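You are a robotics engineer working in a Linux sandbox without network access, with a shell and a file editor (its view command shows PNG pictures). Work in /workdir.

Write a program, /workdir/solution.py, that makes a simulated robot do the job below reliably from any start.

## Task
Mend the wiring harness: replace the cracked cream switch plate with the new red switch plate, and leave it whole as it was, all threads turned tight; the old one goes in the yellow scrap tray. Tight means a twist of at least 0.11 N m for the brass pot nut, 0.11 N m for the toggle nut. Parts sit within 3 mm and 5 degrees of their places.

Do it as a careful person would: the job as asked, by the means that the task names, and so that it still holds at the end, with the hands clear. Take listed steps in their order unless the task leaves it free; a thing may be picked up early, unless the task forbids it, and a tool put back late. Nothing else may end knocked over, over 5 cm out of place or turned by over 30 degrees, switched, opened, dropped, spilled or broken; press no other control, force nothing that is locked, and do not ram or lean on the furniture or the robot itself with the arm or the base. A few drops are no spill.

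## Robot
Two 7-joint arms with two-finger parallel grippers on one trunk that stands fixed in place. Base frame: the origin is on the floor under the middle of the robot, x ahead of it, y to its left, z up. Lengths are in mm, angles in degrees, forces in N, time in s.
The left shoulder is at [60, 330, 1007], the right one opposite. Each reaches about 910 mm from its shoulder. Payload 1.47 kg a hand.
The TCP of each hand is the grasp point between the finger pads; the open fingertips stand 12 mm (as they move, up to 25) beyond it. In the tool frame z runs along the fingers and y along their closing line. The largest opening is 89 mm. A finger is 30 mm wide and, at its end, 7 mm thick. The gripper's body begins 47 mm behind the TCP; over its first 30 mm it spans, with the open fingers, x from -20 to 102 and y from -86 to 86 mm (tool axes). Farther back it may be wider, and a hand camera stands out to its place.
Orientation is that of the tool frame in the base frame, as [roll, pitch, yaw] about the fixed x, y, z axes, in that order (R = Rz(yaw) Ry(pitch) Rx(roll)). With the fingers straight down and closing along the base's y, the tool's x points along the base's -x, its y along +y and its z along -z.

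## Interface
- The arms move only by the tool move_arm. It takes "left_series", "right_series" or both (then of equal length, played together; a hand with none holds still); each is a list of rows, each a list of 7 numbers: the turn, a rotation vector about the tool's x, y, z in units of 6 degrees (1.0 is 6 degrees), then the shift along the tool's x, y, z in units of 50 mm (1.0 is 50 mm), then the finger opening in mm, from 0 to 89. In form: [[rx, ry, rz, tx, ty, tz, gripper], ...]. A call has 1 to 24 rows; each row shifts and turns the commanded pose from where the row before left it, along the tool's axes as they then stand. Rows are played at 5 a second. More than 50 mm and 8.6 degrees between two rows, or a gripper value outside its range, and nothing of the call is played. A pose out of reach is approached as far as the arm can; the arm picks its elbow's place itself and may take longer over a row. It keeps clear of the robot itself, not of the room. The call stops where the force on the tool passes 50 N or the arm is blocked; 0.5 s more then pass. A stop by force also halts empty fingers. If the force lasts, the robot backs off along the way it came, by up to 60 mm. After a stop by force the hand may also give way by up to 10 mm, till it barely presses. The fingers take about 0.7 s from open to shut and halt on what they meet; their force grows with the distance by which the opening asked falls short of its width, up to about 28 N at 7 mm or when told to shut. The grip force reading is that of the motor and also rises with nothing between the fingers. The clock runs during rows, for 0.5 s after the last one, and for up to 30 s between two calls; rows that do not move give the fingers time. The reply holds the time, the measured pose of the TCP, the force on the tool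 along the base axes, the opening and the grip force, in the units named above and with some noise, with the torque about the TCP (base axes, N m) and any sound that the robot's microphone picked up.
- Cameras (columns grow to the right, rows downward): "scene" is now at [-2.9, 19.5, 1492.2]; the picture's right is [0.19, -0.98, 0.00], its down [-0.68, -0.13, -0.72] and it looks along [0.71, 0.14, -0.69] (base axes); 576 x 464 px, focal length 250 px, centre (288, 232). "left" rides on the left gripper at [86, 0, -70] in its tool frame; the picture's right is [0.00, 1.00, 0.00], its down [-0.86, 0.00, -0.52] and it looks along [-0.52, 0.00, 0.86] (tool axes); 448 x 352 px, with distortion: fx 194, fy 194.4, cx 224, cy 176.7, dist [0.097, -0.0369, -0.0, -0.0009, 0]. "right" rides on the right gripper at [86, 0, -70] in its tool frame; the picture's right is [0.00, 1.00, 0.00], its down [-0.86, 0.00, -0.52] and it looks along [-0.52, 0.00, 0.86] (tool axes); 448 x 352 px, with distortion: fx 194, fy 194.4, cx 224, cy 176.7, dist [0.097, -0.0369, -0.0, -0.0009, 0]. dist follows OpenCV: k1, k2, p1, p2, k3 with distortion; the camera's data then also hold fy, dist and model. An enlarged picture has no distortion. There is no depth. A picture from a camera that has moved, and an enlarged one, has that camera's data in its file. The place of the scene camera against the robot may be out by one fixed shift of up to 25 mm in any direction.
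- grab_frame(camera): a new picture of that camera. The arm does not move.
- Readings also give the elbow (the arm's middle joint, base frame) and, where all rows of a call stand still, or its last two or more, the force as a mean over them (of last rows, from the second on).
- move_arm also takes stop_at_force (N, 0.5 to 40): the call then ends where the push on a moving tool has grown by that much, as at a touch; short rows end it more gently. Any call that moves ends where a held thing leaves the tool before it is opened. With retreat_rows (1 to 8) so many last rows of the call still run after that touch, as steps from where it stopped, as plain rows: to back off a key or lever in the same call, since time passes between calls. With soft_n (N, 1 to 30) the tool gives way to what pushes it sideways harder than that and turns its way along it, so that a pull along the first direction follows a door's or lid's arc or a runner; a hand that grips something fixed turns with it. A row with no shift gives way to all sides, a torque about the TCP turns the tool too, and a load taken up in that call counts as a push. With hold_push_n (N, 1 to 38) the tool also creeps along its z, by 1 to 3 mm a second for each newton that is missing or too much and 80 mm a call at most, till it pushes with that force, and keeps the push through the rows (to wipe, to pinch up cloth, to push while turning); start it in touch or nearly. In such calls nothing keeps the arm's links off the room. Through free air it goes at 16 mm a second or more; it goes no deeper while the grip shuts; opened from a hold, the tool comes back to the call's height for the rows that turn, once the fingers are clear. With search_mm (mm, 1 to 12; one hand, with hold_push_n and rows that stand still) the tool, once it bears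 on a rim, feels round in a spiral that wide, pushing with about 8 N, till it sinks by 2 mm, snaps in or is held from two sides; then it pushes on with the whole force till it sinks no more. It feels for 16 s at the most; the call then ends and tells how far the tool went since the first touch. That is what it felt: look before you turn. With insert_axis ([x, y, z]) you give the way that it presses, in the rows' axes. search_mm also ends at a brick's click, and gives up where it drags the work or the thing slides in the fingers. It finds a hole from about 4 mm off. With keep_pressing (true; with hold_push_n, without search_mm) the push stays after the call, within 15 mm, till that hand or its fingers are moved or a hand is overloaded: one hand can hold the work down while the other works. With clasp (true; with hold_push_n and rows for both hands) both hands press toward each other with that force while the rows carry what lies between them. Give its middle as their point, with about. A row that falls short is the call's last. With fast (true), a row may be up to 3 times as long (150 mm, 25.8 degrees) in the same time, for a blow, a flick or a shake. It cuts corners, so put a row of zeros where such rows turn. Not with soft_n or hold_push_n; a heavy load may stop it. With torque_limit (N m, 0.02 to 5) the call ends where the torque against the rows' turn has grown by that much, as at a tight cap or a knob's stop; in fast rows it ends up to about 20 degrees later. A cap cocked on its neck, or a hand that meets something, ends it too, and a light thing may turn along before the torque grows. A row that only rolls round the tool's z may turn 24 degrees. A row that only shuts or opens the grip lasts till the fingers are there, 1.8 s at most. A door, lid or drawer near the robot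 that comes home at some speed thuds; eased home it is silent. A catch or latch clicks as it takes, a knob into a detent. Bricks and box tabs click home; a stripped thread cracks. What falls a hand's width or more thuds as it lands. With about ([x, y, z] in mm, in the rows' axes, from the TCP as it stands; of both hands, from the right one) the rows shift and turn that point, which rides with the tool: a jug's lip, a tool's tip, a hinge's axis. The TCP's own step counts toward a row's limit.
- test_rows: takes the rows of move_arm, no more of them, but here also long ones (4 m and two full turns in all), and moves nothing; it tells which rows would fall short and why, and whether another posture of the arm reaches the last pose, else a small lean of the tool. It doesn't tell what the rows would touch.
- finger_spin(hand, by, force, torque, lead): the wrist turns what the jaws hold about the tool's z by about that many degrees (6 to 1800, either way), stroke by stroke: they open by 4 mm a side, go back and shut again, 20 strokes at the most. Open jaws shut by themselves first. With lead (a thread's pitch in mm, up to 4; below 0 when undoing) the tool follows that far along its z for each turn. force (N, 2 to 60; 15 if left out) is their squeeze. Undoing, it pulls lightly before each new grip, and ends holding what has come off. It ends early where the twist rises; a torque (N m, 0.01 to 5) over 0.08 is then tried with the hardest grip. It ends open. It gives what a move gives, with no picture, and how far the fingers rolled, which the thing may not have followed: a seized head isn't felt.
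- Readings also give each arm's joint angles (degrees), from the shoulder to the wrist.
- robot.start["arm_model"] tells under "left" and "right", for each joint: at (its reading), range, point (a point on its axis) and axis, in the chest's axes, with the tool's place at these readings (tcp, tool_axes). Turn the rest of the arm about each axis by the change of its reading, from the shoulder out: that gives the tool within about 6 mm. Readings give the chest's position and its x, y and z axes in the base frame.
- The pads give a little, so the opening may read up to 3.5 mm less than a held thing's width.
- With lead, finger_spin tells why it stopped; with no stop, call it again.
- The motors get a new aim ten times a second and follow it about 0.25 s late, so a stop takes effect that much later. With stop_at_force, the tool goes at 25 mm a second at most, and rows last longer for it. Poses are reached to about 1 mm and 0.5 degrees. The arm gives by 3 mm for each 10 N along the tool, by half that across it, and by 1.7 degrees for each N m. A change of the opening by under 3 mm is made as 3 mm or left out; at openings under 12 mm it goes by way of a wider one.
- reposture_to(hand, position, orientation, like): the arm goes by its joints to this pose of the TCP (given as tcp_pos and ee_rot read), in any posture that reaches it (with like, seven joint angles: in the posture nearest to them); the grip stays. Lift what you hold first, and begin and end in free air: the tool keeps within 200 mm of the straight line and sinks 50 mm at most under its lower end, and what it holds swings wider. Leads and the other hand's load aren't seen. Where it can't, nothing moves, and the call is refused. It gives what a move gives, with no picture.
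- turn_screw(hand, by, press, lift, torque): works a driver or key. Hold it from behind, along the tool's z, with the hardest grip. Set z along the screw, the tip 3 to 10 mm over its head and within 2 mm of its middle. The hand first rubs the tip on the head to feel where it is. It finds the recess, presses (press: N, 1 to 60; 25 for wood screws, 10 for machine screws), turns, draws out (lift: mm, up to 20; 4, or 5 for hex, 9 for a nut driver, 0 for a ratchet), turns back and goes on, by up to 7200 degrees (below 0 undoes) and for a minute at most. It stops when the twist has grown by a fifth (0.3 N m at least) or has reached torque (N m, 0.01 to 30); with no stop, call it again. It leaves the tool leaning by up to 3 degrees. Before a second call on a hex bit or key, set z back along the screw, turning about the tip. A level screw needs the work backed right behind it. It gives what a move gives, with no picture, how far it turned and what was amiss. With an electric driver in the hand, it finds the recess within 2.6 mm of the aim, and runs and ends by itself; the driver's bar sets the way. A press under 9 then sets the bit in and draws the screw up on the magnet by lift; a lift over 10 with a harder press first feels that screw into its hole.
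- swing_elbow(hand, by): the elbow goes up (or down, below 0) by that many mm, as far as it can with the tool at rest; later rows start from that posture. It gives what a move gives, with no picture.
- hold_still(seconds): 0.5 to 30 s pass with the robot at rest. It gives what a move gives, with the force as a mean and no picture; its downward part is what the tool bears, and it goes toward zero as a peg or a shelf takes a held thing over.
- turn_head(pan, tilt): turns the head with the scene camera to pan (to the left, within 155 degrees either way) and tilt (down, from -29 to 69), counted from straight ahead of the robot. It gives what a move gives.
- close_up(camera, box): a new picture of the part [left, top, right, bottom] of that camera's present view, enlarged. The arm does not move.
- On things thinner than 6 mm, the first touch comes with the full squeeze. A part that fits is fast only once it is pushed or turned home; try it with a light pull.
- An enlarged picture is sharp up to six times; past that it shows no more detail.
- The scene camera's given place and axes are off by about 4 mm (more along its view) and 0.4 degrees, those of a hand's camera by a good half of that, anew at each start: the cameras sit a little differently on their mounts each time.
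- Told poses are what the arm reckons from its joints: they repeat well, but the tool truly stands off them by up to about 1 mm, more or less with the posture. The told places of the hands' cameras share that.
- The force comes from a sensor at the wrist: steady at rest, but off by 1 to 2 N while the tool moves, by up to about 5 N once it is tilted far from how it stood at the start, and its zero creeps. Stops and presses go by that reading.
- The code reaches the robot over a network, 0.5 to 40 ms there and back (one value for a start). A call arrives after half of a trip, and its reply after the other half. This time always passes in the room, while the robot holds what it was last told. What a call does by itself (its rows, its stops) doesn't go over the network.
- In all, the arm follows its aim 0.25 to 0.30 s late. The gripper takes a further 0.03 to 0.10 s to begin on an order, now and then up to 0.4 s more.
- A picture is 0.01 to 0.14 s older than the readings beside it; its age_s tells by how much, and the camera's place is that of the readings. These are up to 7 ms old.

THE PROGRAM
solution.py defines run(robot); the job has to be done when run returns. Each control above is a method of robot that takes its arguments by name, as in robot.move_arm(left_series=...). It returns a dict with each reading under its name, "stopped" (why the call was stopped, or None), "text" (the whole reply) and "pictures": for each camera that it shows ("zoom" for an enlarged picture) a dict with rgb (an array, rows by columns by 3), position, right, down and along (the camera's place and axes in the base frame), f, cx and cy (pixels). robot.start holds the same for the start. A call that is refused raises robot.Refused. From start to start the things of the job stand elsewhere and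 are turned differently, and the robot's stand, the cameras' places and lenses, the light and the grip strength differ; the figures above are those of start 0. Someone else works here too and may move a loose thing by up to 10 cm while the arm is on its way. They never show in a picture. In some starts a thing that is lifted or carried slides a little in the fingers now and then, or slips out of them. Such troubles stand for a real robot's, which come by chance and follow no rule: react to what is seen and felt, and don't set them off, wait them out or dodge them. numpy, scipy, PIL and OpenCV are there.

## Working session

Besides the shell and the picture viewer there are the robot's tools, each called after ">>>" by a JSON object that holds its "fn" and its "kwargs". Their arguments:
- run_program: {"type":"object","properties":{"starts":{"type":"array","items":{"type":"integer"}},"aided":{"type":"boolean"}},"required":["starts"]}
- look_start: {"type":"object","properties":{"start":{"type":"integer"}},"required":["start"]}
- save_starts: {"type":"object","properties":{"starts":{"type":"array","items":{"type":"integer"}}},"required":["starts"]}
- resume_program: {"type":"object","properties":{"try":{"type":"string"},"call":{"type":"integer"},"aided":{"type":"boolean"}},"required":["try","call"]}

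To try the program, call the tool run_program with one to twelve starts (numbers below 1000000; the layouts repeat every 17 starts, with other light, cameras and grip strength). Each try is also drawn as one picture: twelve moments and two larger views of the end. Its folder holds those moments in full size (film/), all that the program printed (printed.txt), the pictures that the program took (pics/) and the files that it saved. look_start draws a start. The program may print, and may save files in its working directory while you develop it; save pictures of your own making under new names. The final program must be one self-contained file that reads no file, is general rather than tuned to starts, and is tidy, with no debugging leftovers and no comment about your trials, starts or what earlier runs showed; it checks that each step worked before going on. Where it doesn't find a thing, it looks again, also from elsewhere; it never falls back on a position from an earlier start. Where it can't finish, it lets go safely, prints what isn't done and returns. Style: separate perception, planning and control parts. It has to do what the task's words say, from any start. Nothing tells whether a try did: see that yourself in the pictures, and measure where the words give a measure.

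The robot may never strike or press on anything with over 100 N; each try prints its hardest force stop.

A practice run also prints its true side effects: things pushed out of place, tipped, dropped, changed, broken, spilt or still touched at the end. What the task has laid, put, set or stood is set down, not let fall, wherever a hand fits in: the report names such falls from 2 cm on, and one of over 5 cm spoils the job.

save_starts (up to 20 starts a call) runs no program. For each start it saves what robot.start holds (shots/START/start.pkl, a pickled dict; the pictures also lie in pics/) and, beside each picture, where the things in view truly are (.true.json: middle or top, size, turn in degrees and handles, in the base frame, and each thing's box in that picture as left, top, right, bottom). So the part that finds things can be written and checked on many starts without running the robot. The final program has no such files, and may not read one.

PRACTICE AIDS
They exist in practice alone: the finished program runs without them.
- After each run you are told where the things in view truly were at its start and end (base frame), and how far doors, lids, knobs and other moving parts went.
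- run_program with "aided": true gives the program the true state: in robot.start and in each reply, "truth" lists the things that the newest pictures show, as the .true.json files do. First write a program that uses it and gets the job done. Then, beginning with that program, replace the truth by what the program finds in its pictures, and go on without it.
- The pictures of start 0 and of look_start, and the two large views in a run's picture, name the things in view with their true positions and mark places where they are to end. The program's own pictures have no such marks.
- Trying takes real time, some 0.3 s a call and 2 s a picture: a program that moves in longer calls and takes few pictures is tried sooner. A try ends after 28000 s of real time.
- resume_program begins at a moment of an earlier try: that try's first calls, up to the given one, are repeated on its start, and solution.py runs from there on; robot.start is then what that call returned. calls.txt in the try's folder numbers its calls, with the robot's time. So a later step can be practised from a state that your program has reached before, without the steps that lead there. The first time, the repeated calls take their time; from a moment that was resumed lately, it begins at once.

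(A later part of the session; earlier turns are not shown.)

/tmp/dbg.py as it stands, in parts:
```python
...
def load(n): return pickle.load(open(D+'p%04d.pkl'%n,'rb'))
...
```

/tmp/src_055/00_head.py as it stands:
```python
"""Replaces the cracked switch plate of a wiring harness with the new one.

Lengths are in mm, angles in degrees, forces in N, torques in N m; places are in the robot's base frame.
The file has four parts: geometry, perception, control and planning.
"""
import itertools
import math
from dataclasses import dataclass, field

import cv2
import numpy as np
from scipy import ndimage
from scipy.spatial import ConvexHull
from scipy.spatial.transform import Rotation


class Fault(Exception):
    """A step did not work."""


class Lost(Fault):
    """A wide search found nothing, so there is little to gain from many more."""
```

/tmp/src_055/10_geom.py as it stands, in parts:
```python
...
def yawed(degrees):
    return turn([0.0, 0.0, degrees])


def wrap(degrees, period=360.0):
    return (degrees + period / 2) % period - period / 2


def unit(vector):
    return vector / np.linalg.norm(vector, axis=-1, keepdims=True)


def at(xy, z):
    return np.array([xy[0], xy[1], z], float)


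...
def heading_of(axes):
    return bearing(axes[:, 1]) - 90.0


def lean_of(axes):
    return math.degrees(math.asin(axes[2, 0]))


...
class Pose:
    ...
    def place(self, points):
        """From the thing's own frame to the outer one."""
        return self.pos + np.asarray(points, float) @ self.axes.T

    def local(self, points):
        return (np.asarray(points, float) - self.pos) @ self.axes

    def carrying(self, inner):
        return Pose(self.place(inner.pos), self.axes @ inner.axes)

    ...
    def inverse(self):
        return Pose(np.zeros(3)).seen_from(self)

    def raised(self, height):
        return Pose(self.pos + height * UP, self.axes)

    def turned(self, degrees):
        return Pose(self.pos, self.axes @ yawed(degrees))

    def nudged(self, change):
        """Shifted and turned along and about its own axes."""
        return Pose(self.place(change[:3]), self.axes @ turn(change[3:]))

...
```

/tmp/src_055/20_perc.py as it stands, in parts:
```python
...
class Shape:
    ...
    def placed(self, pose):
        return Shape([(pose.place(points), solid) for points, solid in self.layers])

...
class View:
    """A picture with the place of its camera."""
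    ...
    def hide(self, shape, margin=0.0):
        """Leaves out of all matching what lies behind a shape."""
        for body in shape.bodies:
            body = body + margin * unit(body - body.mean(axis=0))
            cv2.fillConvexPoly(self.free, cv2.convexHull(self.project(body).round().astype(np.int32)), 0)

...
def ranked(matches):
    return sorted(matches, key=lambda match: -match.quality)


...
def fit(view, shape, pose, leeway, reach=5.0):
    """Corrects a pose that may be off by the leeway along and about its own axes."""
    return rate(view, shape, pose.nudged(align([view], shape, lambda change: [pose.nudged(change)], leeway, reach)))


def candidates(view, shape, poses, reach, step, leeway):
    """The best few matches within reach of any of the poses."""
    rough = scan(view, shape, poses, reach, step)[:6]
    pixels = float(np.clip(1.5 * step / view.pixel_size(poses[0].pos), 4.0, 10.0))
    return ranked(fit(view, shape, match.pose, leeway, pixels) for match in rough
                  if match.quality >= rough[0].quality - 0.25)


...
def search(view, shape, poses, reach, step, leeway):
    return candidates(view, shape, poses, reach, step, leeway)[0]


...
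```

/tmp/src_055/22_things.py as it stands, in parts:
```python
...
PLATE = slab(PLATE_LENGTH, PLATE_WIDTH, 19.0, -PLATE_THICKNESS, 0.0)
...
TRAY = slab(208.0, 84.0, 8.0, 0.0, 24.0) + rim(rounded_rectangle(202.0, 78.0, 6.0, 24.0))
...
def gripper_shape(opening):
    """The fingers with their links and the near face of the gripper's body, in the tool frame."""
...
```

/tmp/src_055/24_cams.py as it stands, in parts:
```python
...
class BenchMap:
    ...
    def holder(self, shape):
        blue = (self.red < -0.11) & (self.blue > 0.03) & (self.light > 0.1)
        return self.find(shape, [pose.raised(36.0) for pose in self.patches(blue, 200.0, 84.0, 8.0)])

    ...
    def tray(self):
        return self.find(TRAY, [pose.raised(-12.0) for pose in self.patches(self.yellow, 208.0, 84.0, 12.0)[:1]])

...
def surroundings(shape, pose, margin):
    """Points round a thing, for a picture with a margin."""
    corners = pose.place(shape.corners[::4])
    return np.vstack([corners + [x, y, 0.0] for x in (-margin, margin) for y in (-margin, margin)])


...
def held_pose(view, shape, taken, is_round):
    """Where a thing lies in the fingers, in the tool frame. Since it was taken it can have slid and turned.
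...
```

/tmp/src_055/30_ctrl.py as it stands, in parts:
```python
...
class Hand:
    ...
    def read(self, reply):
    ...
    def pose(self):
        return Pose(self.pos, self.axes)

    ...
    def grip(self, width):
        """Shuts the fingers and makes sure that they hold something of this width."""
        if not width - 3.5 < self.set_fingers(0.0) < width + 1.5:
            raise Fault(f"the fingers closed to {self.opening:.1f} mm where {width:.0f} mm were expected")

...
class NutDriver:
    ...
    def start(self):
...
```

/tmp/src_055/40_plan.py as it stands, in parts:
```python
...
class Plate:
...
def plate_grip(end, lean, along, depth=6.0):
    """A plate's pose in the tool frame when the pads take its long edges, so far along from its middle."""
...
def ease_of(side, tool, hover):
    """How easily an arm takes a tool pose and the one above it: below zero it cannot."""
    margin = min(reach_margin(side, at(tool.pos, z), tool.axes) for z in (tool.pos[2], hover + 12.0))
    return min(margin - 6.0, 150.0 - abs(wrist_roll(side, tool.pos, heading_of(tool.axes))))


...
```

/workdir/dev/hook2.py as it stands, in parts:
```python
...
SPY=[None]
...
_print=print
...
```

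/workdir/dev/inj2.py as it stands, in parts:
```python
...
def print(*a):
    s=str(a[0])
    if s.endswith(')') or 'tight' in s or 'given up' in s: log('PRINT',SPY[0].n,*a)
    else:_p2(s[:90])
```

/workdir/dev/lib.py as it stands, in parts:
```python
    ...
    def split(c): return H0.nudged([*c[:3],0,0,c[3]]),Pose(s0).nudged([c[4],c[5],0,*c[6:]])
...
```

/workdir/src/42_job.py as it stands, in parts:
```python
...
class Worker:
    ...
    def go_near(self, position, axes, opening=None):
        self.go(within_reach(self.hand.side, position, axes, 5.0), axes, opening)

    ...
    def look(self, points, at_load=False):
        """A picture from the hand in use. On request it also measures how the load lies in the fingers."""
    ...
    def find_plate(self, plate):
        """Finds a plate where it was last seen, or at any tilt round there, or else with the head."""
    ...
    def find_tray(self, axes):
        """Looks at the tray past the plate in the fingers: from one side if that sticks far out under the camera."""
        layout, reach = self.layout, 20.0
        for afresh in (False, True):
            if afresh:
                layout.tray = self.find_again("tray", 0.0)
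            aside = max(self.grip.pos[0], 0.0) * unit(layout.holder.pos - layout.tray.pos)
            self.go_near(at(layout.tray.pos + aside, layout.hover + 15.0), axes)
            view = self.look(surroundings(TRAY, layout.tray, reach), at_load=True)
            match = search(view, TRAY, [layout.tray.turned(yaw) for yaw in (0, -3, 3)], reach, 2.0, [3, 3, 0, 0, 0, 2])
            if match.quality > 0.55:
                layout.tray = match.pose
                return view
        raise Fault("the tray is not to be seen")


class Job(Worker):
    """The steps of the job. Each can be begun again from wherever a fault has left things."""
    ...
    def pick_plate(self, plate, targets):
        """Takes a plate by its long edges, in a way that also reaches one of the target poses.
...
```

```bash
cd /workdir; for s in 100 106 85 89; do echo $s; ls runs/055_start$s/pics | grep png | sed 's/_zoom.png//' | tr '\n' ' '; echo; done; sed -n 300,420p runs/055_start100/calls.txt | awk '{printf "%s:%s:%s  ", $1,$2,substr($4,1,5)} END {print ""}'; cat runs/055_start100/pics/001_left.json | head -c 600
```

```text
100
000_left.png 000_right.png 000_scene.png 001_left.png 002_right.png 007 010 013 016 026 028 047 052 072 077 153 157 232 236 301 305 325 329 349 353 359 361 363 371 383 393 395 398 410 414 429 433 454 458 474 478 487 493 505 518 531 542 555 630 642 721 733 810 822 844 856 
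106
000_left.png 000_right.png 000_scene.png 001_left.png 002_right.png 007 009 013 016 023 026 045 050 069 074 148 152 221 225 290 294 314 318 338 342 346 358 369 372 375 387 391 400 403 415 431 444 459 472 558 570 655 667 744 757 778 790 
85
000_left.png 000_right.png 000_scene.png 001_left.png 002_right.png 007 010 013 016 025 028 047 052 071 076 150 155 223 228 292 296 316 320 341 345 349 352 355 362 375 385 387 390 402 406 417 423 435 453 466 481 494 582 594 673 685 757 769 791 803 
89
000_left.png 000_right.png 000_scene.png 001_left.png 002_right.png 007 009 012 015 022 025 044 049 068 073 145 149 216 220 284 289 309 313 333 337 340 353 365 367 370 382 386 402 406 419 434 446 457 469 544 559 563 565 579 650 662 740 752 781 793 
300:467.4:move_  301:468.2:move_  302:469.1:move_  303:470.3:move_  304:471.3:move_  305:471.3:close  306:472.5:move_  307:473.5:move_  308:476.4:move_  309:476.4:close  310:478.0:move_  311:481.1:move_  312:484.2:move_  313:485.0:repos  314:485.0:close  315:490.6:move_  316:490.6:close  317:496.2:move_  318:496.2:close  319:497.8:move_  320:502.3:move_  321:503.2:move_  322:504.2:move_  323:505.3:move_  324:506.9:move_  325:506.9:close  326:508.1:move_  327:508.8:repos  328:510.6:move_  329:512.9:move_  330:514.0:move_  331:515.8:move_  332:516.5:move_  333:518.3:move_  334:520.0:move_  335:523.0:move_  336:523.7:repos  337:523.7:close  338:527.7:move_  339:530.2:move_  340:532.8:move_  341:533.5:move_  342:534.5:move_  343:535.6:move_  344:536.8:move_  345:537.7:move_  346:537.7:close  347:541.0:move_  348:541.0:close  349:542.5:move_  350:545.2:move_  351:545.2:close  352:546.4:move_  353:547.2:repos  354:549.3:move_  355:551.7:move_  356:553.1:move_  357:554.9:move_  358:555.6:move_  359:557.4:move_  360:560.3:move_  361:562.1:move_  362:562.1:close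  363:564.0:move_  364:564.7:repos  365:568.3:move_  366:568.3:close  367:570.1:move_  368:579.0:move_  369:579.8:repos  370:584.5:move_  371:585.3:repos  372:602.5:move_  373:603.2:repos  374:604.0:move_  375:605.7:move_  376:607.1:move_  377:608.0:move_  378:609.0:move_  379:610.1:move_  380:610.1:close  381:612.0:move_  382:612.7:repos  383:616.3:move_  384:616.3:close  385:617.3:move_  386:618.2:move_  387:619.2:move_  388:620.1:move_  389:621.1:move_  390:622.0:move_  391:623.5:move_  392:628.4:move_  393:629.1:repos  394:638.1:move_  395:638.9:repos  396:644.3:move_  397:645.1:repos  398:645.8:move_  399:647.6:move_  400:648.9:move_  401:649.9:move_  402:650.8:move_  403:652.0:move_  404:652.0:close  405:653.7:move_  406:654.5:repos  407:658.0:move_  408:658.0:close  409:659.0:move_  410:660.5:move_  411:665.8:move_  412:666.6:repos  413:683.7:move_  414:684.5:repos  415:689.1:move_  416:689.9:repos  417:690.6:move_  418:692.4:move_  419:693.7:move_  420:694.7:move_  
{"position": [269.2, 166.4, 1233.6], "right": [-0.004, 1.0, 0.003], "down": [0.8574, 0.002, 0.5146], "along": [0.5146, 0.0046, -0.8574], "f": 194.0, "cx": 224.0, "cy": 176.7, "fy": 194.4, "dist": [0.097, -0.0369, -0.0, -0.0009, 0], "model": "radial", "age_s": 0.049}
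```

```bash
cd /workdir; python3 -c "
from PIL import Image,ImageDraw
def sheet(items,out,c=3):
    W=Image.new('RGB',(448*c,352*((len(items)+c-1)//c)))
    for i,(s,k) in enumerate(items):
        im=Image.open(f'runs/055_start{s}/pics/{k}_zoom.png').convert('RGB').resize((448,352));ImageDraw.Draw(im).text((4,4),f'{s}/{k}',fill=(0,255,0));W.paste(im,((i%c)*448,(i//c)*352))
    W.save(out)
sheet([(100,k) for k in (398,410,414,429,433,454,458,474,478)],'/tmp/m100.png')
sheet([(106,358),(85,375),(89,353),(100,383),(106,369),(85,385)],'/tmp/mtray.png')
"
```

```text
(no output)
```

View /tmp/m100.png

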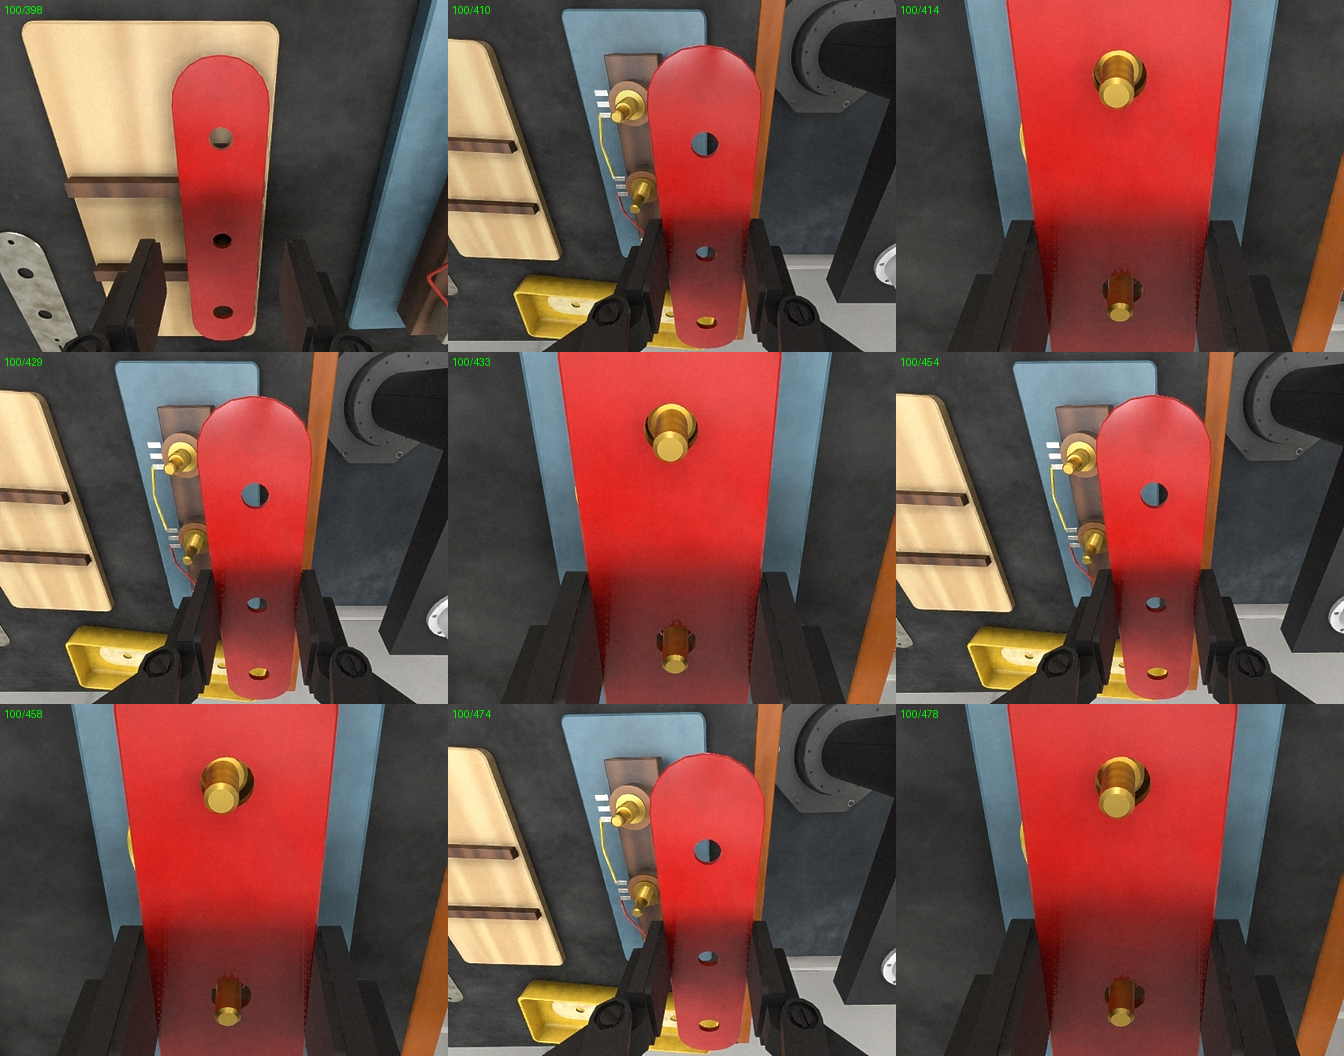

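View /tmp/mtray.png

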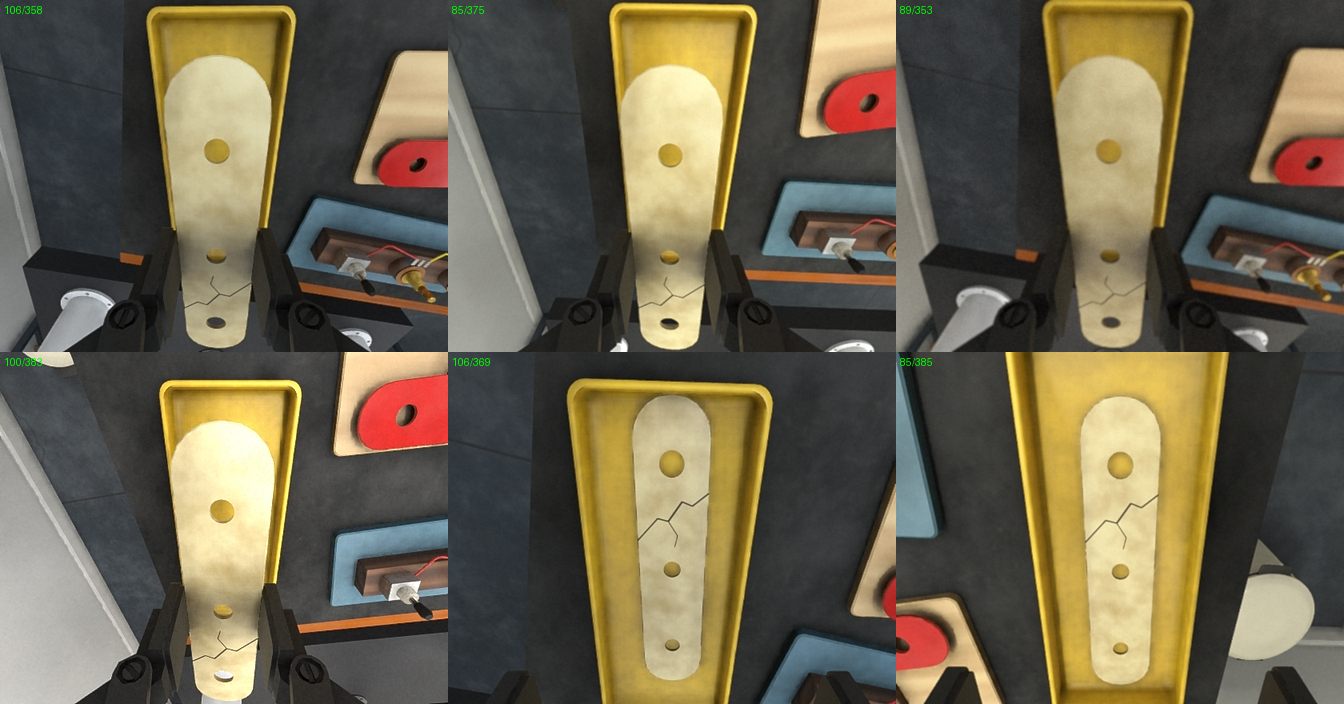

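```bash
cd /workdir; python3 - <<'E'
def sub(path, old, new):
    s=open(path).read(); assert s.count(old)==1,(path,old,s.count(old)); open(path,'w').write(s.replace(old,new))
J='src/42_job.py'
sub(J,'''        """Looks at the tray past the plate in the fingers: from one side if that sticks far out under the camera."""
''','''        """Looks at the tray from beside it, where the plate in the fingers does not hide its ends."""
''')
sub(J,'''            aside = max(self.grip.pos[0], 0.0) * unit(layout.holder.pos - layout.tray.pos)
            self.go_near(at(layout.tray.pos + aside, layout.hover + 15.0), axes)
''','''            beside = layout.tray.place([0.0, 55.0 * np.sign(layout.tray.local(layout.holder.pos)[1]), 0.0])
            self.go_near(at(beside + 25.0 * axes[:, 0], layout.hover + 15.0), axes)
''')
E
cat > dev/tray.py <<'E'

# ---- dev: tray sighting from several places ----
def trial(job):
    L=job.layout;p=L.new_plate;first=L.tray
    places=[first.raised(6).turned(e) for e in (0,180)]
    job.find_plate(p);job.pick_plate(p,places);h=job.hand
    T=[t for t in SPY[0].start['truth'] if t['name']=='yellow scrap tray'] or TR
    tools=sorted(map(job.tool_for,places),key=lambda t:-ease_of(h.side,t,L.hover));out=[]
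    for tool in [t for t in tools if ease_of(h.side,t,L.hover)>0]:
        for aside,ahead in ((0,0),(45,15),(55,25),(70,30)):
            beside=first.place([0,aside*np.sign(first.local(L.holder.pos)[1]),0])
            job.go_near(at(beside+ahead*tool.axes[:,0],L.hover+15),tool.axes)
            view=job.look(surroundings(TRAY,first,20),at_load=True)
            m=search(view,TRAY,[first.turned(y) for y in (0,-3,3)],20.,2.,[3,3,0,0,0,2])
            t=[t for t in SPY[0].truth if t['name']=='yellow scrap tray'][0]
            d=(m.pose.pos-t['centre'])@m.pose.axes
            out.append('%d:%.0f,%.0f,%.0f/%.2f'%(aside,d[0],d[1],wrap(m.pose.yaw-t['yaw'],90),m.quality))
        out.append('h%.0f l%.0f |'%(heading_of(tool.axes),lean_of(tool.axes)))
    _print(h.side,' '.join(out))
TR=[]
Job.steps=lambda job:[("find",job.get_bearings,()),("t",trial,(job,))]
Job.withdraw=lambda job:None;Job.TRIES=2
E
dev/build.sh dev/tray.py
```

```text
(no output)
```

>>> {"fn": "run_program", "kwargs": {"starts": [106,85,96,100,86,81,82,78], "aided": true}}

```text
start 106: the program ran to its end; ended at 80 s after 49 calls; force stops 0; side effects: sp new is still touched; picture: runs/056_start106/film.png
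truly, at the start (base frame, mm): new red switch plate middle [590.0, -75.0, 916.0], turned -78.0 degrees; black dress washer middle [490.0, -60.0, 946.0], turned -90.0 degrees; black dress washer middle [490.0, -114.0, 946.0], turned -90.0 degrees; dome knob middle [490.0, -60.0, 964.0], turned -90.0 degrees; brass pot nut middle [490.0, -114.0, 951.0], turned -90.0 degrees; dome knob middle [490.0, -114.0, 964.0], turned -90.0 degrees; toggle nut middle [490.0, -4.0, 947.0], turned -90.0 degrees; cracked cream switch plate middle [490.0, -60.0, 943.0], turned -90.0 degrees; scrap top [536.0, 127.0, 904.0], turned -77.0 degrees; yellow scrap tray middle [536.0, 127.0, 912.0], turned -77.0 degrees; harness holder middle [490.0, -60.0, 935.0], turned -90.0 degrees; peg board middle [552.0, -238.0, 910.0], turned -90.0 degrees; plate rest middle [616.0, -69.0, 907.0], turned -78.0 degrees
truly, at the end (base frame, mm): new red switch plate middle [516.0, 53.0, 1003.0], turned -167.0 degrees; black dress washer middle [490.0, -60.0, 946.0], turned -90.0 degrees; black dress washer middle [490.0, -114.0, 946.0], turned -90.0 degrees; brass pot nut middle [490.0, -60.0, 951.0], turned -90.0 degrees; dome knob middle [490.0, -60.0, 964.0], turned -90.0 degrees; brass pot nut middle [490.0, -114.0, 951.0], turned -90.0 degrees; dome knob middle [490.0, -114.0, 964.0], turned -90.0 degrees; toggle nut middle [490.0, -4.0, 947.0], turned -90.0 degrees; cracked cream switch plate middle [490.0, -60.0, 943.0], turned -90.0 degrees; scrap top [536.0, 127.0, 904.0], turned -77.0 degrees; yellow scrap tray middle [536.0, 127.0, 912.0], turned -77.0 degrees; harness holder middle [490.0, -60.0, 935.0], turned -90.0 degrees; plate rest middle [616.0, -69.0, 907.0], turned -78.0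 degrees; dull control plate middle [740.0, 30.0, 901.0], turned -95.0 degrees; peg board middle [552.0, -238.0, 910.0], turned -90.0 degrees; water beaker middle [800.0, -170.0, 960.0], turned -90.0 degrees
truly, parts that move: buffer power key slides from 0 (shut) to 2 (open) mm: -0 at the start, -0 to -0 on the way, -0 at the end
right 0:-2,1,-0/1.15 45:-2,1,-0/0.87 55:-2,1,-0/0.79 70:-2,1,-0/1.02 h-167 l0 | 0:-1,1,-0/1.21 45:-1,1,-0/0.94 55:-2,1,-0/0.90 70:-2,1,-0/1.02 h13 l0 |
49 Done.
clock 80.1

start 85: the program ran to its end; ended at 93 s after 56 calls; force stops 0; side effects: sp new is still touched; picture: runs/056_start85/film.png
truly, at the start (base frame, mm): new red switch plate middle [706.0, 0.0, 916.0], turned -79.0 degrees; black dress washer middle [590.0, -10.0, 946.0], turned -90.0 degrees; black dress washer middle [590.0, -64.0, 946.0], turned -90.0 degrees; dome knob middle [590.0, -10.0, 964.0], turned -90.0 degrees; dome knob middle [590.0, -64.0, 964.0], turned -90.0 degrees; toggle nut middle [590.0, 46.0, 947.0], turned -90.0 degrees; cracked cream switch plate middle [590.0, -10.0, 943.0], turned -90.0 degrees; scrap top [636.0, 183.0, 904.0], turned -88.0 degrees; yellow scrap tray middle [636.0, 183.0, 912.0], turned -88.0 degrees; harness holder middle [590.0, -10.0, 935.0], turned -90.0 degrees; peg board middle [652.0, -188.0, 910.0], turned -90.0 degrees
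truly, at the end (base frame, mm): new red switch plate middle [658.0, 114.0, 1000.0], turned 2.0 degrees; black dress washer middle [590.0, -10.0, 946.0], turned -90.0 degrees; dome knob middle [590.0, -10.0, 964.0], turned -90.0 degrees; dome knob middle [590.0, -64.0, 964.0], turned -90.0 degrees; toggle nut middle [590.0, 46.0, 947.0], turned -90.0 degrees; cracked cream switch plate middle [590.0, -10.0, 943.0], turned -90.0 degrees; scrap top [636.0, 183.0, 904.0], turned -88.0 degrees; yellow scrap tray middle [636.0, 183.0, 912.0], turned -88.0 degrees; plate rest middle [732.0, 5.0, 907.0], turned -79.0 degrees; harness holder middle [590.0, -10.0, 935.0], turned -90.0 degrees; dull control plate middle [840.0, 80.0, 901.0], turned -95.0 degrees; peg board middle [652.0, -188.0, 910.0], turned -90.0 degrees; water beaker middle [900.0, -120.0, 960.0], turned -90.0 degrees; buffing wheel middle [1040.0, -34.0, 1010.0], turned to 0.0 degrees (shut 0.0, open 360.0)
truly, parts that move: buffing wheel turns from 0 (shut) to 360 (open) degrees: 0 at the start, 0 to 0 on the way, 0 at the end
left 0:3,0,0/0.95 45:1,-0,0/0.81 55:1,-0,0/0.72 70:1,-0,0/1.01 h-177 l30 |
56 Done.
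clock 93.0

start 96: the program ran to its end; ended at 92 s after 54 calls; force stops 0; side effects: sp new is still touched; picture: runs/056_start96/film.png
truly, at the start (base frame, mm): new red switch plate middle [703.0, -54.0, 916.0], turned -78.0 degrees; black dress washer middle [590.0, -60.0, 946.0], turned -90.0 degrees; black dress washer middle [590.0, -114.0, 946.0], turned -90.0 degrees; brass pot nut middle [590.0, -60.0, 951.0], turned -90.0 degrees; dome knob middle [590.0, -60.0, 964.0], turned -90.0 degrees; dome knob middle [590.0, -114.0, 964.0], turned -90.0 degrees; toggle nut middle [590.0, -4.0, 947.0], turned -90.0 degrees; cracked cream switch plate middle [590.0, -60.0, 943.0], turned -90.0 degrees; scrap top [682.0, 133.0, 904.0], turned -86.0 degrees; harness holder middle [590.0, -60.0, 935.0], turned -90.0 degrees; peg board middle [652.0, -238.0, 910.0], turned -90.0 degrees; yellow scrap tray middle [682.0, 133.0, 912.0], turned -86.0 degrees
truly, at the end (base frame, mm): new red switch plate middle [716.0, 69.0, 1000.0], turned 4.0 degrees; black dress washer middle [590.0, -60.0, 946.0], turned -90.0 degrees; dome knob middle [590.0, -60.0, 964.0], turned -90.0 degrees; dome knob middle [590.0, -114.0, 964.0], turned -90.0 degrees; toggle nut middle [590.0, -4.0, 947.0], turned -90.0 degrees; cracked cream switch plate middle [590.0, -60.0, 943.0], turned -90.0 degrees; scrap top [682.0, 133.0, 904.0], turned -86.0 degrees; yellow scrap tray middle [682.0, 133.0, 912.0], turned -86.0 degrees; plate rest middle [728.0, -49.0, 907.0], turned -78.0 degrees; dull control plate middle [840.0, 30.0, 901.0], turned -95.0 degrees; harness holder middle [590.0, -60.0, 935.0], turned -90.0 degrees; water beaker middle [900.0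, -170.0, 960.0], turned -90.0 degrees; peg board middle [652.0, -238.0, 910.0], turned -90.0 degrees; buffing wheel middle [1040.0, -84.0, 1010.0], turned to 0.0 degrees (shut 0.0, open 360.0)
truly, parts that move: buffing wheel turns from 0 (shut) to 360 (open) degrees: 0 at the start, 0 to 0 on the way, 0 at the end
left 0:-1,-1,0/0.80 45:-1,-1,0/0.75 55:-0,-1,0/0.68 70:-0,-1,-0/0.84 h-176 l30 |
54 Done.
clock 91.8

start 100: the program ran to its end; ended at 91 s after 55 calls; force stops 0; side effects: sp new is still touched; picture: runs/056_start100/film.png
truly, at the start (base frame, mm): new red switch plate middle [611.0, 51.0, 916.0], turned -93.0 degrees; black dress washer middle [490.0, 40.0, 946.0], turned -90.0 degrees; black dress washer middle [490.0, -14.0, 946.0], turned -90.0 degrees; brass pot nut middle [490.0, 40.0, 951.0], turned -90.0 degrees; dome knob middle [490.0, 40.0, 964.0], turned -90.0 degrees; brass pot nut middle [490.0, -14.0, 951.0], turned -90.0 degrees; dome knob middle [490.0, -14.0, 964.0], turned -90.0 degrees; toggle nut middle [490.0, 96.0, 947.0], turned -90.0 degrees; cracked cream switch plate middle [490.0, 40.0, 943.0], turned -90.0 degrees; scrap top [548.0, 230.0, 904.0], turned -100.0 degrees; peg board middle [552.0, -138.0, 910.0], turned -90.0 degrees; harness holder middle [490.0, 40.0, 935.0], turned -90.0 degrees; yellow scrap tray middle [548.0, 230.0, 912.0], turned -100.0 degrees; plate rest middle [637.0, 49.0, 907.0], turned -93.0 degrees
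truly, at the end (base frame, mm): new red switch plate middle [569.0, 159.0, 1004.0], turned -10.0 degrees; black dress washer middle [490.0, 40.0, 946.0], turned -90.0 degrees; black dress washer middle [490.0, -14.0, 946.0], turned -90.0 degrees; dome knob middle [490.0, 40.0, 964.0], turned -90.0 degrees; brass pot nut middle [490.0, -14.0, 951.0], turned -90.0 degrees; dome knob middle [490.0, -14.0, 964.0], turned -90.0 degrees; toggle nut middle [490.0, 96.0, 947.0], turned -90.0 degrees; cracked cream switch plate middle [490.0, 40.0, 943.0], turned -90.0 degrees; scrap top [548.0, 230.0, 904.0], turned -100.0 degrees; yellow scrap tray middle [548.0, 230.0, 912.0], turned -100.0 degrees; plate rest middle [637.0, 49.0, 907.0], turned -93.0 degrees; harness holder middle [490.0, 40.0, 935.0], turned -90.0 degrees; dull control plate middle [740.0, 130.0, 901.0], turned -95.0 degrees; peg board middle [552.0, -138.0, 910.0], turned -90.0 degrees; water beaker middle [800.0, -70.0, 960.0], turned -90.0 degrees; buffing wheel middle [940.0, 16.0, 1010.0], turned to 0.0 degrees (shut 0.0, open 360.0)
truly, parts that move: cleaner start key slides from 0 (shut) to 2 (open) mm: -0 at the start, -0 to -0 on the way, -0 at the end; buffing wheel turns from 0 (shut) to 360 (open) degrees: 0 at the start, 0 to 0 on the way, 0 at the end
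left 0:1,-1,0/1.21 45:1,-1,1/1.22 55:1,-1,0/1.02 70:1,-1,0/1.02 h-190 l0 |
55 Done.
clock 91.2

start 86: the program ran to its end; ended at 70 s after 43 calls; force stops 0; side effects: sp new is still touched; picture: runs/056_start86/film.png
truly, at the start (base frame, mm): new red switch plate middle [553.0, -14.0, 916.0], turned -85.0 degrees; black dress washer middle [440.0, -10.0, 946.0], turned -90.0 degrees; black dress washer middle [440.0, -64.0, 946.0], turned -90.0 degrees; dome knob middle [440.0, -10.0, 964.0], turned -90.0 degrees; dome knob middle [440.0, -64.0, 964.0], turned -90.0 degrees; toggle nut middle [440.0, 46.0, 947.0], turned -90.0 degrees; cracked cream switch plate middle [440.0, -10.0, 943.0], turned -90.0 degrees; scrap top [529.0, 167.0, 904.0], turned -83.0 degrees; harness holder middle [440.0, -10.0, 935.0], turned -90.0 degrees; yellow scrap tray middle [529.0, 167.0, 912.0], turned -83.0 degrees; peg board middle [502.0, -188.0, 910.0], turned -90.0 degrees; plate rest middle [579.0, -12.0, 907.0], turned -85.0 degrees; dull control plate middle [690.0, 80.0, 901.0], turned -95.0 degrees
truly, at the end (base frame, mm): new red switch plate middle [571.0, 103.0, 1001.0], turned 6.0 degrees; black dress washer middle [440.0, -10.0, 946.0], turned -90.0 degrees; black dress washer middle [440.0, -64.0, 946.0], turned -90.0 degrees; dome knob middle [440.0, -10.0, 964.0], turned -90.0 degrees; dome knob middle [440.0, -64.0, 964.0], turned -90.0 degrees; toggle nut middle [440.0, 46.0, 947.0], turned -90.0 degrees; cracked cream switch plate middle [440.0, -10.0, 943.0], turned -90.0 degrees; scrap top [529.0, 167.0, 904.0], turned -83.0 degrees; yellow scrap tray middle [529.0, 167.0, 912.0], turned -83.0 degrees; plate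 rest middle [579.0, -11.0, 907.0], turned -85.0 degrees; dull control plate middle [690.0, 80.0, 901.0], turned -95.0 degrees; harness holder middle [440.0, -10.0, 935.0], turned -90.0 degrees; buffer power key middle [840.0, 130.0, 935.0], slid to -0.0 (shut 0.0, open 2.0); water beaker middle [750.0, -120.0, 960.0], turned -90.0 degrees; peg board middle [502.0, -188.0, 910.0], turned -90.0 degrees; buffing wheel middle [890.0, -34.0, 1010.0], turned to 0.0 degrees (shut 0.0, open 360.0)
truly, parts that move: buffer power key slides from 0 (shut) to 2 (open) mm: -0 at the start, -0 to -0 on the way, -0 at the end; cleaner start key slides from 0 (shut) to 2 (open) mm: -0 at the start, -0 to -0 on the way, -0 at the end; buffing wheel turns from 0 (shut) to 360 (open) degrees: 0 at the start, 0 to 0 on the way, 0 at the end
right 0:0,-0,-0/0.98 45:0,-0,-0/0.69 55:0,-1,-0/0.58 70:0,2,-0/0.91 h-173 l15 |
43 Done.
clock 70.0

start 81: the program ran to its end; ended at 83 s after 53 calls; force stops 0; side effects: sp new is still touched; picture: runs/056_start81/film.png
truly, at the start (base frame, mm): new red switch plate middle [554.0, -119.0, 916.0], turned -80.0 degrees; black dress washer middle [440.0, -110.0, 946.0], turned -90.0 degrees; black dress washer middle [440.0, -164.0, 946.0], turned -90.0 degrees; dome knob middle [440.0, -110.0, 964.0], turned -90.0 degrees; dome knob middle [440.0, -164.0, 964.0], turned -90.0 degrees; toggle nut middle [440.0, -54.0, 947.0], turned -90.0 degrees; cracked cream switch plate middle [440.0, -110.0, 943.0], turned -90.0 degrees; scrap top [505.0, 73.0, 904.0], turned -93.0 degrees; yellow scrap tray middle [505.0, 73.0, 912.0], turned -93.0 degrees; harness holder middle [440.0, -110.0, 935.0], turned -90.0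 degrees; peg board middle [502.0, -288.0, 910.0], turned -90.0 degrees; plate rest middle [579.0, -114.0, 907.0], turned -80.0 degrees; dull control plate middle [690.0, -20.0, 901.0], turned -95.0 degrees
truly, at the end (base frame, mm): new red switch plate middle [476.0, 5.0, 1004.0], turned 177.0 degrees; black dress washer middle [440.0, -110.0, 946.0], turned -90.0 degrees; black dress washer middle [440.0, -164.0, 946.0], turned -90.0 degrees; brass pot nut middle [440.0, -110.0, 951.0], turned -90.0 degrees; dome knob middle [440.0, -110.0, 964.0], turned -90.0 degrees; brass pot nut middle [440.0, -164.0, 951.0], turned -90.0 degrees; dome knob middle [440.0, -164.0, 964.0], turned -90.0 degrees; toggle nut middle [440.0, -54.0, 947.0], turned -90.0 degrees; cracked cream switch plate middle [440.0, -110.0, 943.0], turned -90.0 degrees; scrap top [505.0, 73.0, 904.0], turned -93.0 degrees; yellow scrap tray middle [505.0, 73.0, 912.0], turned -93.0 degrees; harness holder middle [440.0, -110.0, 935.0], turned -90.0 degrees; plate rest middle [579.0, -114.0, 907.0], turned -80.0 degrees; dull control plate middle [690.0, -20.0, 901.0], turned -95.0 degrees; peg board middle [502.0, -288.0, 910.0], turned -90.0 degrees; water beaker middle [750.0, -220.0, 960.0], turned -90.0 degrees
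truly, parts that move: cleaner start key slides from 0 (shut) to 2 (open) mm: -0 at the start, -0 to -0 on the way, -0 at the end; buffer power key slides from 0 (shut) to 2 (open) mm: -0 at the start, -0 to -0 on the way, -0 at the end
right 0:0,0,0/0.94 45:-1,2,-3/0.80 55:0,-1,1/0.91 70:0,-1,1/1.14 h-183 l0 | 0:0,-0,0/0.98 45:0,-1,0/1.05 55:-0,-1,0/0.96 70:-0,-1,0/1.01 h-3 l0 |
53 Done.
clock 82.6

start 82: the program ran to its end; ended at 63 s after 40 calls; force stops 0; side effects: sp new is still touched; picture: runs/056_start82/film.png
truly, at the start (base frame, mm): new red switch plate middle [709.0, -159.0, 916.0], turned -93.0 degrees; black dress washer middle [590.0, -160.0, 946.0], turned -90.0 degrees; black dress washer middle [590.0, -214.0, 946.0], turned -90.0 degrees; brass pot nut middle [590.0, -160.0, 951.0], turned -90.0 degrees; dome knob middle [590.0, -160.0, 964.0], turned -90.0 degrees; brass pot nut middle [590.0, -214.0, 951.0], turned -90.0 degrees; dome knob middle [590.0, -214.0, 964.0], turned -90.0 degrees; toggle nut middle [590.0, -104.0, 947.0], turned -90.0 degrees; cracked cream switch plate middle [590.0, -160.0, 943.0], turned -90.0 degrees; scrap top [681.0, 30.0, 904.0], turned -91.0 degrees; yellow scrap tray middle [681.0, 30.0, 912.0], turned -91.0 degrees; harness holder middle [590.0, -160.0, 935.0], turned -90.0 degrees
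truly, at the end (base frame, mm): new red switch plate middle [710.0, -40.0, 1001.0], turned 179.0 degrees; black dress washer middle [590.0, -160.0, 946.0], turned -90.0 degrees; black dress washer middle [590.0, -214.0, 946.0], turned -90.0 degrees; brass pot nut middle [590.0, -160.0, 951.0], turned -90.0 degrees; dome knob middle [590.0, -160.0, 964.0], turned -90.0 degrees; brass pot nut middle [590.0, -214.0, 951.0], turned -90.0 degrees; dome knob middle [590.0, -214.0, 964.0], turned -90.0 degrees; cracked cream switch plate middle [590.0, -160.0, 943.0], turned -90.0 degrees; scrap top [681.0, 30.0, 904.0], turned -91.0 degrees; yellow scrap tray middle [681.0, 30.0, 912.0], turned -91.0 degrees; plate rest middle [735.0, -160.0, 907.0], turned -93.0 degrees; dull control plate middle [840.0, -70.0, 901.0], turned -95.0 degrees; harness holder middle [590.0, -160.0, 935.0], turned -90.0 degrees; peg board middle [652.0, -338.0, 910.0], turned -90.0 degrees; old bridge plate middle [840.0, -450.0, 906.0], turned -78.0 degrees
right 0:1,-2,-0/0.93 45:-0,-1,-2/0.69 55:0,-1,-2/0.84 70:1,-4,-0/1.03 h-181 l15 |
40 Done.
clock 63.0

start 78: the program ran to its end; ended at 65 s after 42 calls; force stops 0; side effects: sp new is still touched; picture: runs/056_start78/film.png
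truly, at the start (base frame, mm): new red switch plate middle [676.0, -65.0, 916.0], turned -91.0 degrees; black dress washer middle [540.0, -60.0, 946.0], turned -90.0 degrees; black dress washer middle [540.0, -114.0, 946.0], turned -90.0 degrees; dome knob middle [540.0, -60.0, 964.0], turned -90.0 degrees; dome knob middle [540.0, -114.0, 964.0], turned -90.0 degrees; toggle nut middle [540.0, -4.0, 947.0], turned -90.0 degrees; cracked cream switch plate middle [540.0, -60.0, 943.0], turned -90.0 degrees; scrap top [630.0, 130.0, 904.0], turned -100.0 degrees; harness holder middle [540.0, -60.0, 935.0], turned -90.0 degrees; yellow scrap tray middle [630.0, 130.0, 912.0], turned -100.0 degrees; peg board middle [602.0, -238.0, 910.0], turned -90.0 degrees
truly, at the end (base frame, mm): new red switch plate middle [643.0, 61.0, 1000.0], turned 171.0 degrees; black dress washer middle [540.0, -60.0, 946.0], turned -90.0 degrees; black dress washer middle [540.0, -114.0, 946.0], turned -90.0 degrees; brass pot nut middle [540.0, -60.0, 951.0], turned -90.0 degrees; dome knob middle [540.0, -60.0, 964.0], turned -90.0 degrees; brass pot nut middle [540.0, -114.0, 951.0], turned -90.0 degrees; dome knob middle [540.0, -114.0, 964.0], turned -90.0 degrees; toggle nut middle [540.0, -4.0, 947.0], turned -90.0 degrees; cracked cream switch plate middle [540.0, -60.0, 943.0], turned -90.0 degrees; scrap top [630.0, 130.0, 904.0], turned -100.0 degrees; yellow scrap tray middle [630.0, 130.0, 912.0], turned -100.0 degrees; plate rest middle [702.0, -65.0, 907.0], turned -91.0 degrees; harness holder middle [540.0, -60.0, 935.0], turned -90.0 degrees; dull control plate middle [790.0, 30.0, 901.0], turned -95.0 degrees; water beaker middle [850.0, -170.0, 960.0], turned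 -90.0 degrees; peg board middle [602.0, -238.0, 910.0], turned -90.0 degrees
truly, parts that move: buffing wheel turns from 0 (shut) to 360 (open) degrees: 0 at the start, 0 to 0 on the way, 0 at the end
right 0:-1,4,3/0.95 45:0,0,1/0.81 55:0,1,1/0.72 70:1,-2,1/0.88 h-190 l30 |
42 Done.
clock 65.4
```

```bash
cd /workdir; cat runs/055_start106/pics/358_zoom.json; echo; cat > /tmp/dbg3.py <<'E'
import sys,json
from PIL import Image
exec(''.join(open('/workdir/src/'+f).read() for f in ['00_head.py','10_geom.py','20_perc.py','22_things.py','24_cams.py','30_ctrl.py','40_plan.py']))
np.set_printoptions(precision=1,suppress=True)
ims=[]
for s,k,tray,yaw,lean in ((106,358,(536,127),13,0),(85,375,(636,183),2,None),(89,353,(536,127),13,0)):
    D=f'/workdir/runs/055_start{s}/pics/{k}_zoom';d=json.load(open(D+'.json'));d['rgb']=np.array(Image.open(D+'.png').convert('RGB'))
    v=View(d);mount=Pose(np.array([86.,0,-70]),np.array([[0,1,0],[-.857,0,-.515],[-.515,0,.857]]).T)
    v.tool=v.eye.carrying(mount.inverse());v.hide(gripper_shape(38).placed(v.tool))
    l=round(lean_of(v.tool.axes)/15)*15
    h=max((held_pose(v,Plate.shape,plate_grip(e,l,0.),False) for e in (0,180)),key=lambda m:m.quality);v.hide(PLATE.placed(v.tool.carrying(h.pose)))
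    print(s,'tool',v.tool.pos,'lean',l,'held',h.pose.pos,'planned',plate_grip(0,l,0.).pos,'q%.2f'%h.quality)
    T=Pose(at(tray,900.),yawed(yaw))
    for dx in (-6,0,3,6):
        first=T.nudged([dx,0,0,0,0,0])
        ms=candidates(v,TRAY,[first.turned(y) for y in (0,-3,3)],20.,2.,[3,3,0,0,0,2])
        print('   from',dx,' '.join('%s/%.2f'%(T.local(m.pose.pos)[:2],m.quality) for m in ms[:6]))
E
python3 /tmp/dbg3.py
```

```text
{"position": [613.4, 147.3, 1091.8], "right": [0.2202, -0.9754, -0.0098], "down": [-0.8302, -0.1926, 0.5231], "along": [-0.5121, -0.107, -0.8522], "f": 235.2, "cx": 214.7, "cy": 203.2, "age_s": 0.039}
106 tool [ 528.7  128.9 1022.6] lean 0 held [ 2.8  1.1 17. ] planned [ 0.   0.  17.1] q0.94
   from -6 [12.4 -0.3]/1.07 [ 3.9 -0.3]/1.06 [ 9.7 -1.8]/1.03 [-4.1 -0.3]/1.03 [ 1.7 -1.9]/1.01 [-23.9  -3.2]/0.76
   from 0 [10.2 -0.3]/1.06 [18.4 -0.3]/1.06 [ 1.  -0.3]/1.06 [ 5.2 -1.9]/1.02 [-0.1 -2. ]/0.99 [0.9 1.5]/0.89
   from 3 [13.2 -0.3]/1.06 [ 3.9 -0.3]/1.06 [21.4 -0.3]/1.04 [10.8 -1.7]/1.04 [ 1.8 -2. ]/1.02 [17.1 -1.4]/0.99
   from 6 [26.4 -0.3]/1.06 [ 7.8 -0.3]/1.06 [16.2 -0.3]/1.04 [11.9 -1.7]/1.02 [-2.9 -2.3]/1.01 [20.1 -1.3]/0.98
85 tool [ 626.2  189.  1022.7] lean 0 held [ 0.6  0.8 20.2] planned [ 0.   0.  17.1] q0.95
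   from -6 [14.  0.]/1.15 [-0.1 -0. ]/1.14 [-4.1 -2.3]/1.14 [14.  -0.4]/1.12 [-25.6  -0.2]/0.92
   from 0 [14.  0.]/1.15 [-0.1 -0.1]/1.14 [14.  -0.4]/1.11 [-3.8 -1.4]/1.09
   from 3 [17.  0.]/1.15 [13.  -0.5]/1.14 [-0.1 -0.1]/1.14 [-1.  -1.2]/1.09
   from 6 [14.  0.]/1.15 [20.   0.1]/1.14 [-0.1 -0.1]/1.14 [-0.1 -0. ]/1.14 [16.  -0.3]/1.10
89 tool [ 527.7  127.2 1022.7] lean 0 held [ 2.5 -2.4 17.1] planned [ 0.   0.  17.1] q0.94
   from -6 [2.4 1.4]/1.15 [9.  1.3]/1.05 [9.  1.3]/1.05 [-26.8   1.6]/0.71
   from 0 [2.4 1.4]/1.15 [4.2 1.4]/1.12 [21.3  2.6]/1.05 [16.9  1.3]/1.01 [15.   1.3]/1.00 [4.3 0.5]/0.94
   from 3 [2.4 1.4]/1.15 [22.4  1.7]/1.06 [7.9 1.4]/1.06 [21.9  1.3]/1.05 [24.4  1.9]/0.92 [9.8 1.5]/0.89
   from 6 [2.4 1.4]/1.15 [24.9  1.2]/1.06 [8.7 1.4]/1.05 [21.   1.3]/1.04 [12.7  1.3]/1.02 [ 3.9 -0.1]/0.95
```

```bash
cd /workdir; cat > /tmp/dbg4.py <<'E'
import sys,pickle,re
from PIL import Image
exec(''.join(open('/workdir/src/'+f).read() for f in ['00_head.py','10_geom.py','20_perc.py','22_things.py','24_cams.py']))
np.set_printoptions(precision=1,suppress=True)
W=Image.new('RGB',(448*3,352*3));i=0
for s in (106,85,96,100,86,81,82,78):
    D=f'/workdir/runs/056_start{s}/';L=open(D+'log.txt').read().split('\n');ns=[];n=0
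    for ln in L:
        m=re.match(r'(\d+) pic',ln)
        if m:n=int(m.group(1))
        if 'SEE trial' in ln: ns.append(n)
    row=[]
    for j,n in enumerate(ns[:4]):
        p=pickle.load(open(D+'p%04d.pkl'%n,'rb'));e=pickle.load(open(D+'e%04d.pkl'%n,'rb'));v=View(p);v.eye=Pose(*e['eye']);v.free=np.unpackbits(e['free'])[:v.free.size].reshape(v.free.shape)
        t=[t for t in p['truth'] if t['name']=='yellow scrap tray'][0];T=Pose(at(t['centre'],900.),yawed(t['yaw']+90))
        ms=sum((candidates(v,TRAY,[T.nudged([dx,0,0,0,0,y]) for y in (0,-3,3)],20.,2.,[3,3,0,0,0,2]) for dx in (-5,4)),[])
        ms+=[fit(v,TRAY,T.nudged([dx,0,0,0,0,0]),[3,3,0,0,0,2]) for dx in (-20,-14,-8,8,14,20)]
        b=ranked(ms)[0];bad=[m.quality for m in ms if abs(T.local(m.pose.pos)[0])>5]
        row.append('%s q%.2f lead %.2f'%(T.local(b.pose.pos)[:2],b.quality,max(m.quality for m in ms if abs(T.local(m.pose.pos)[0])<=5)-max(bad,default=0)))
        if j==3: W.paste(Image.open(D+'v%04d.jpg'%n),((i%3)*448,(i//3)*352));i+=1
    print(s,' | '.join(row))
W.save('/tmp/m.png')
E
python3 /tmp/dbg4.py
```

```text
106 [-1.9  1.4] q1.00 lead 0.04 | [-1.9  1.3] q0.98 lead 0.22 | [-1.9  1.3] q0.97 lead 0.07 | [-1.7  1.2] q0.97 lead 0.25
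85 [ 0.7 -0.1] q0.99 lead 0.19 | [1.1 0.1] q0.67 lead 0.18 | [ 0.8 -0.2] q0.69 lead 0.15 | [0.8 0.2] q0.87 lead 0.19
96 [-0.8 -0.7] q0.83 lead 0.12 | [-0.5 -0.8] q0.60 lead 0.12 | [-0.4 -0.7] q0.63 lead 0.16 | [-0.2 -0.7] q0.71 lead 0.18
100 [-1.2  1.3] q0.99 lead 0.20 | [-0.6  0.9] q0.97 lead 0.22 | [-0.6  1.1] q0.94 lead 0.28 | [-0.7  1.1] q0.96 lead 0.17
86 [-0.  -0.2] q0.96 lead 0.14 | [ 0.  -0.7] q0.72 lead 0.16 | [ 0.1 -0.7] q0.72 lead 0.17 | [ 0.1 -0.8] q0.81 lead 0.18
81 [0.1 0. ] q0.97 lead 0.13 | [ 0.3 -0.7] q0.96 lead 0.31 | [ 0.3 -0.6] q0.93 lead 0.33 | [ 0.2 -0.6] q0.97 lead 0.32
82 [ 0.5 -2. ] q0.95 lead 0.15 | [ 0.2 -3.9] q0.76 lead 0.24 | [ 0.5 -4.4] q0.74 lead 0.24 | [ 0.5 -4.8] q0.82 lead 0.38
78 [-0.2  0.2] q0.98 lead 0.22 | [-0.3  0.4] q0.66 lead 0.11 | [-0.3  0.1] q0.65 lead 0.16 | [-0.4 -0.1] q0.75 lead 0.14
```

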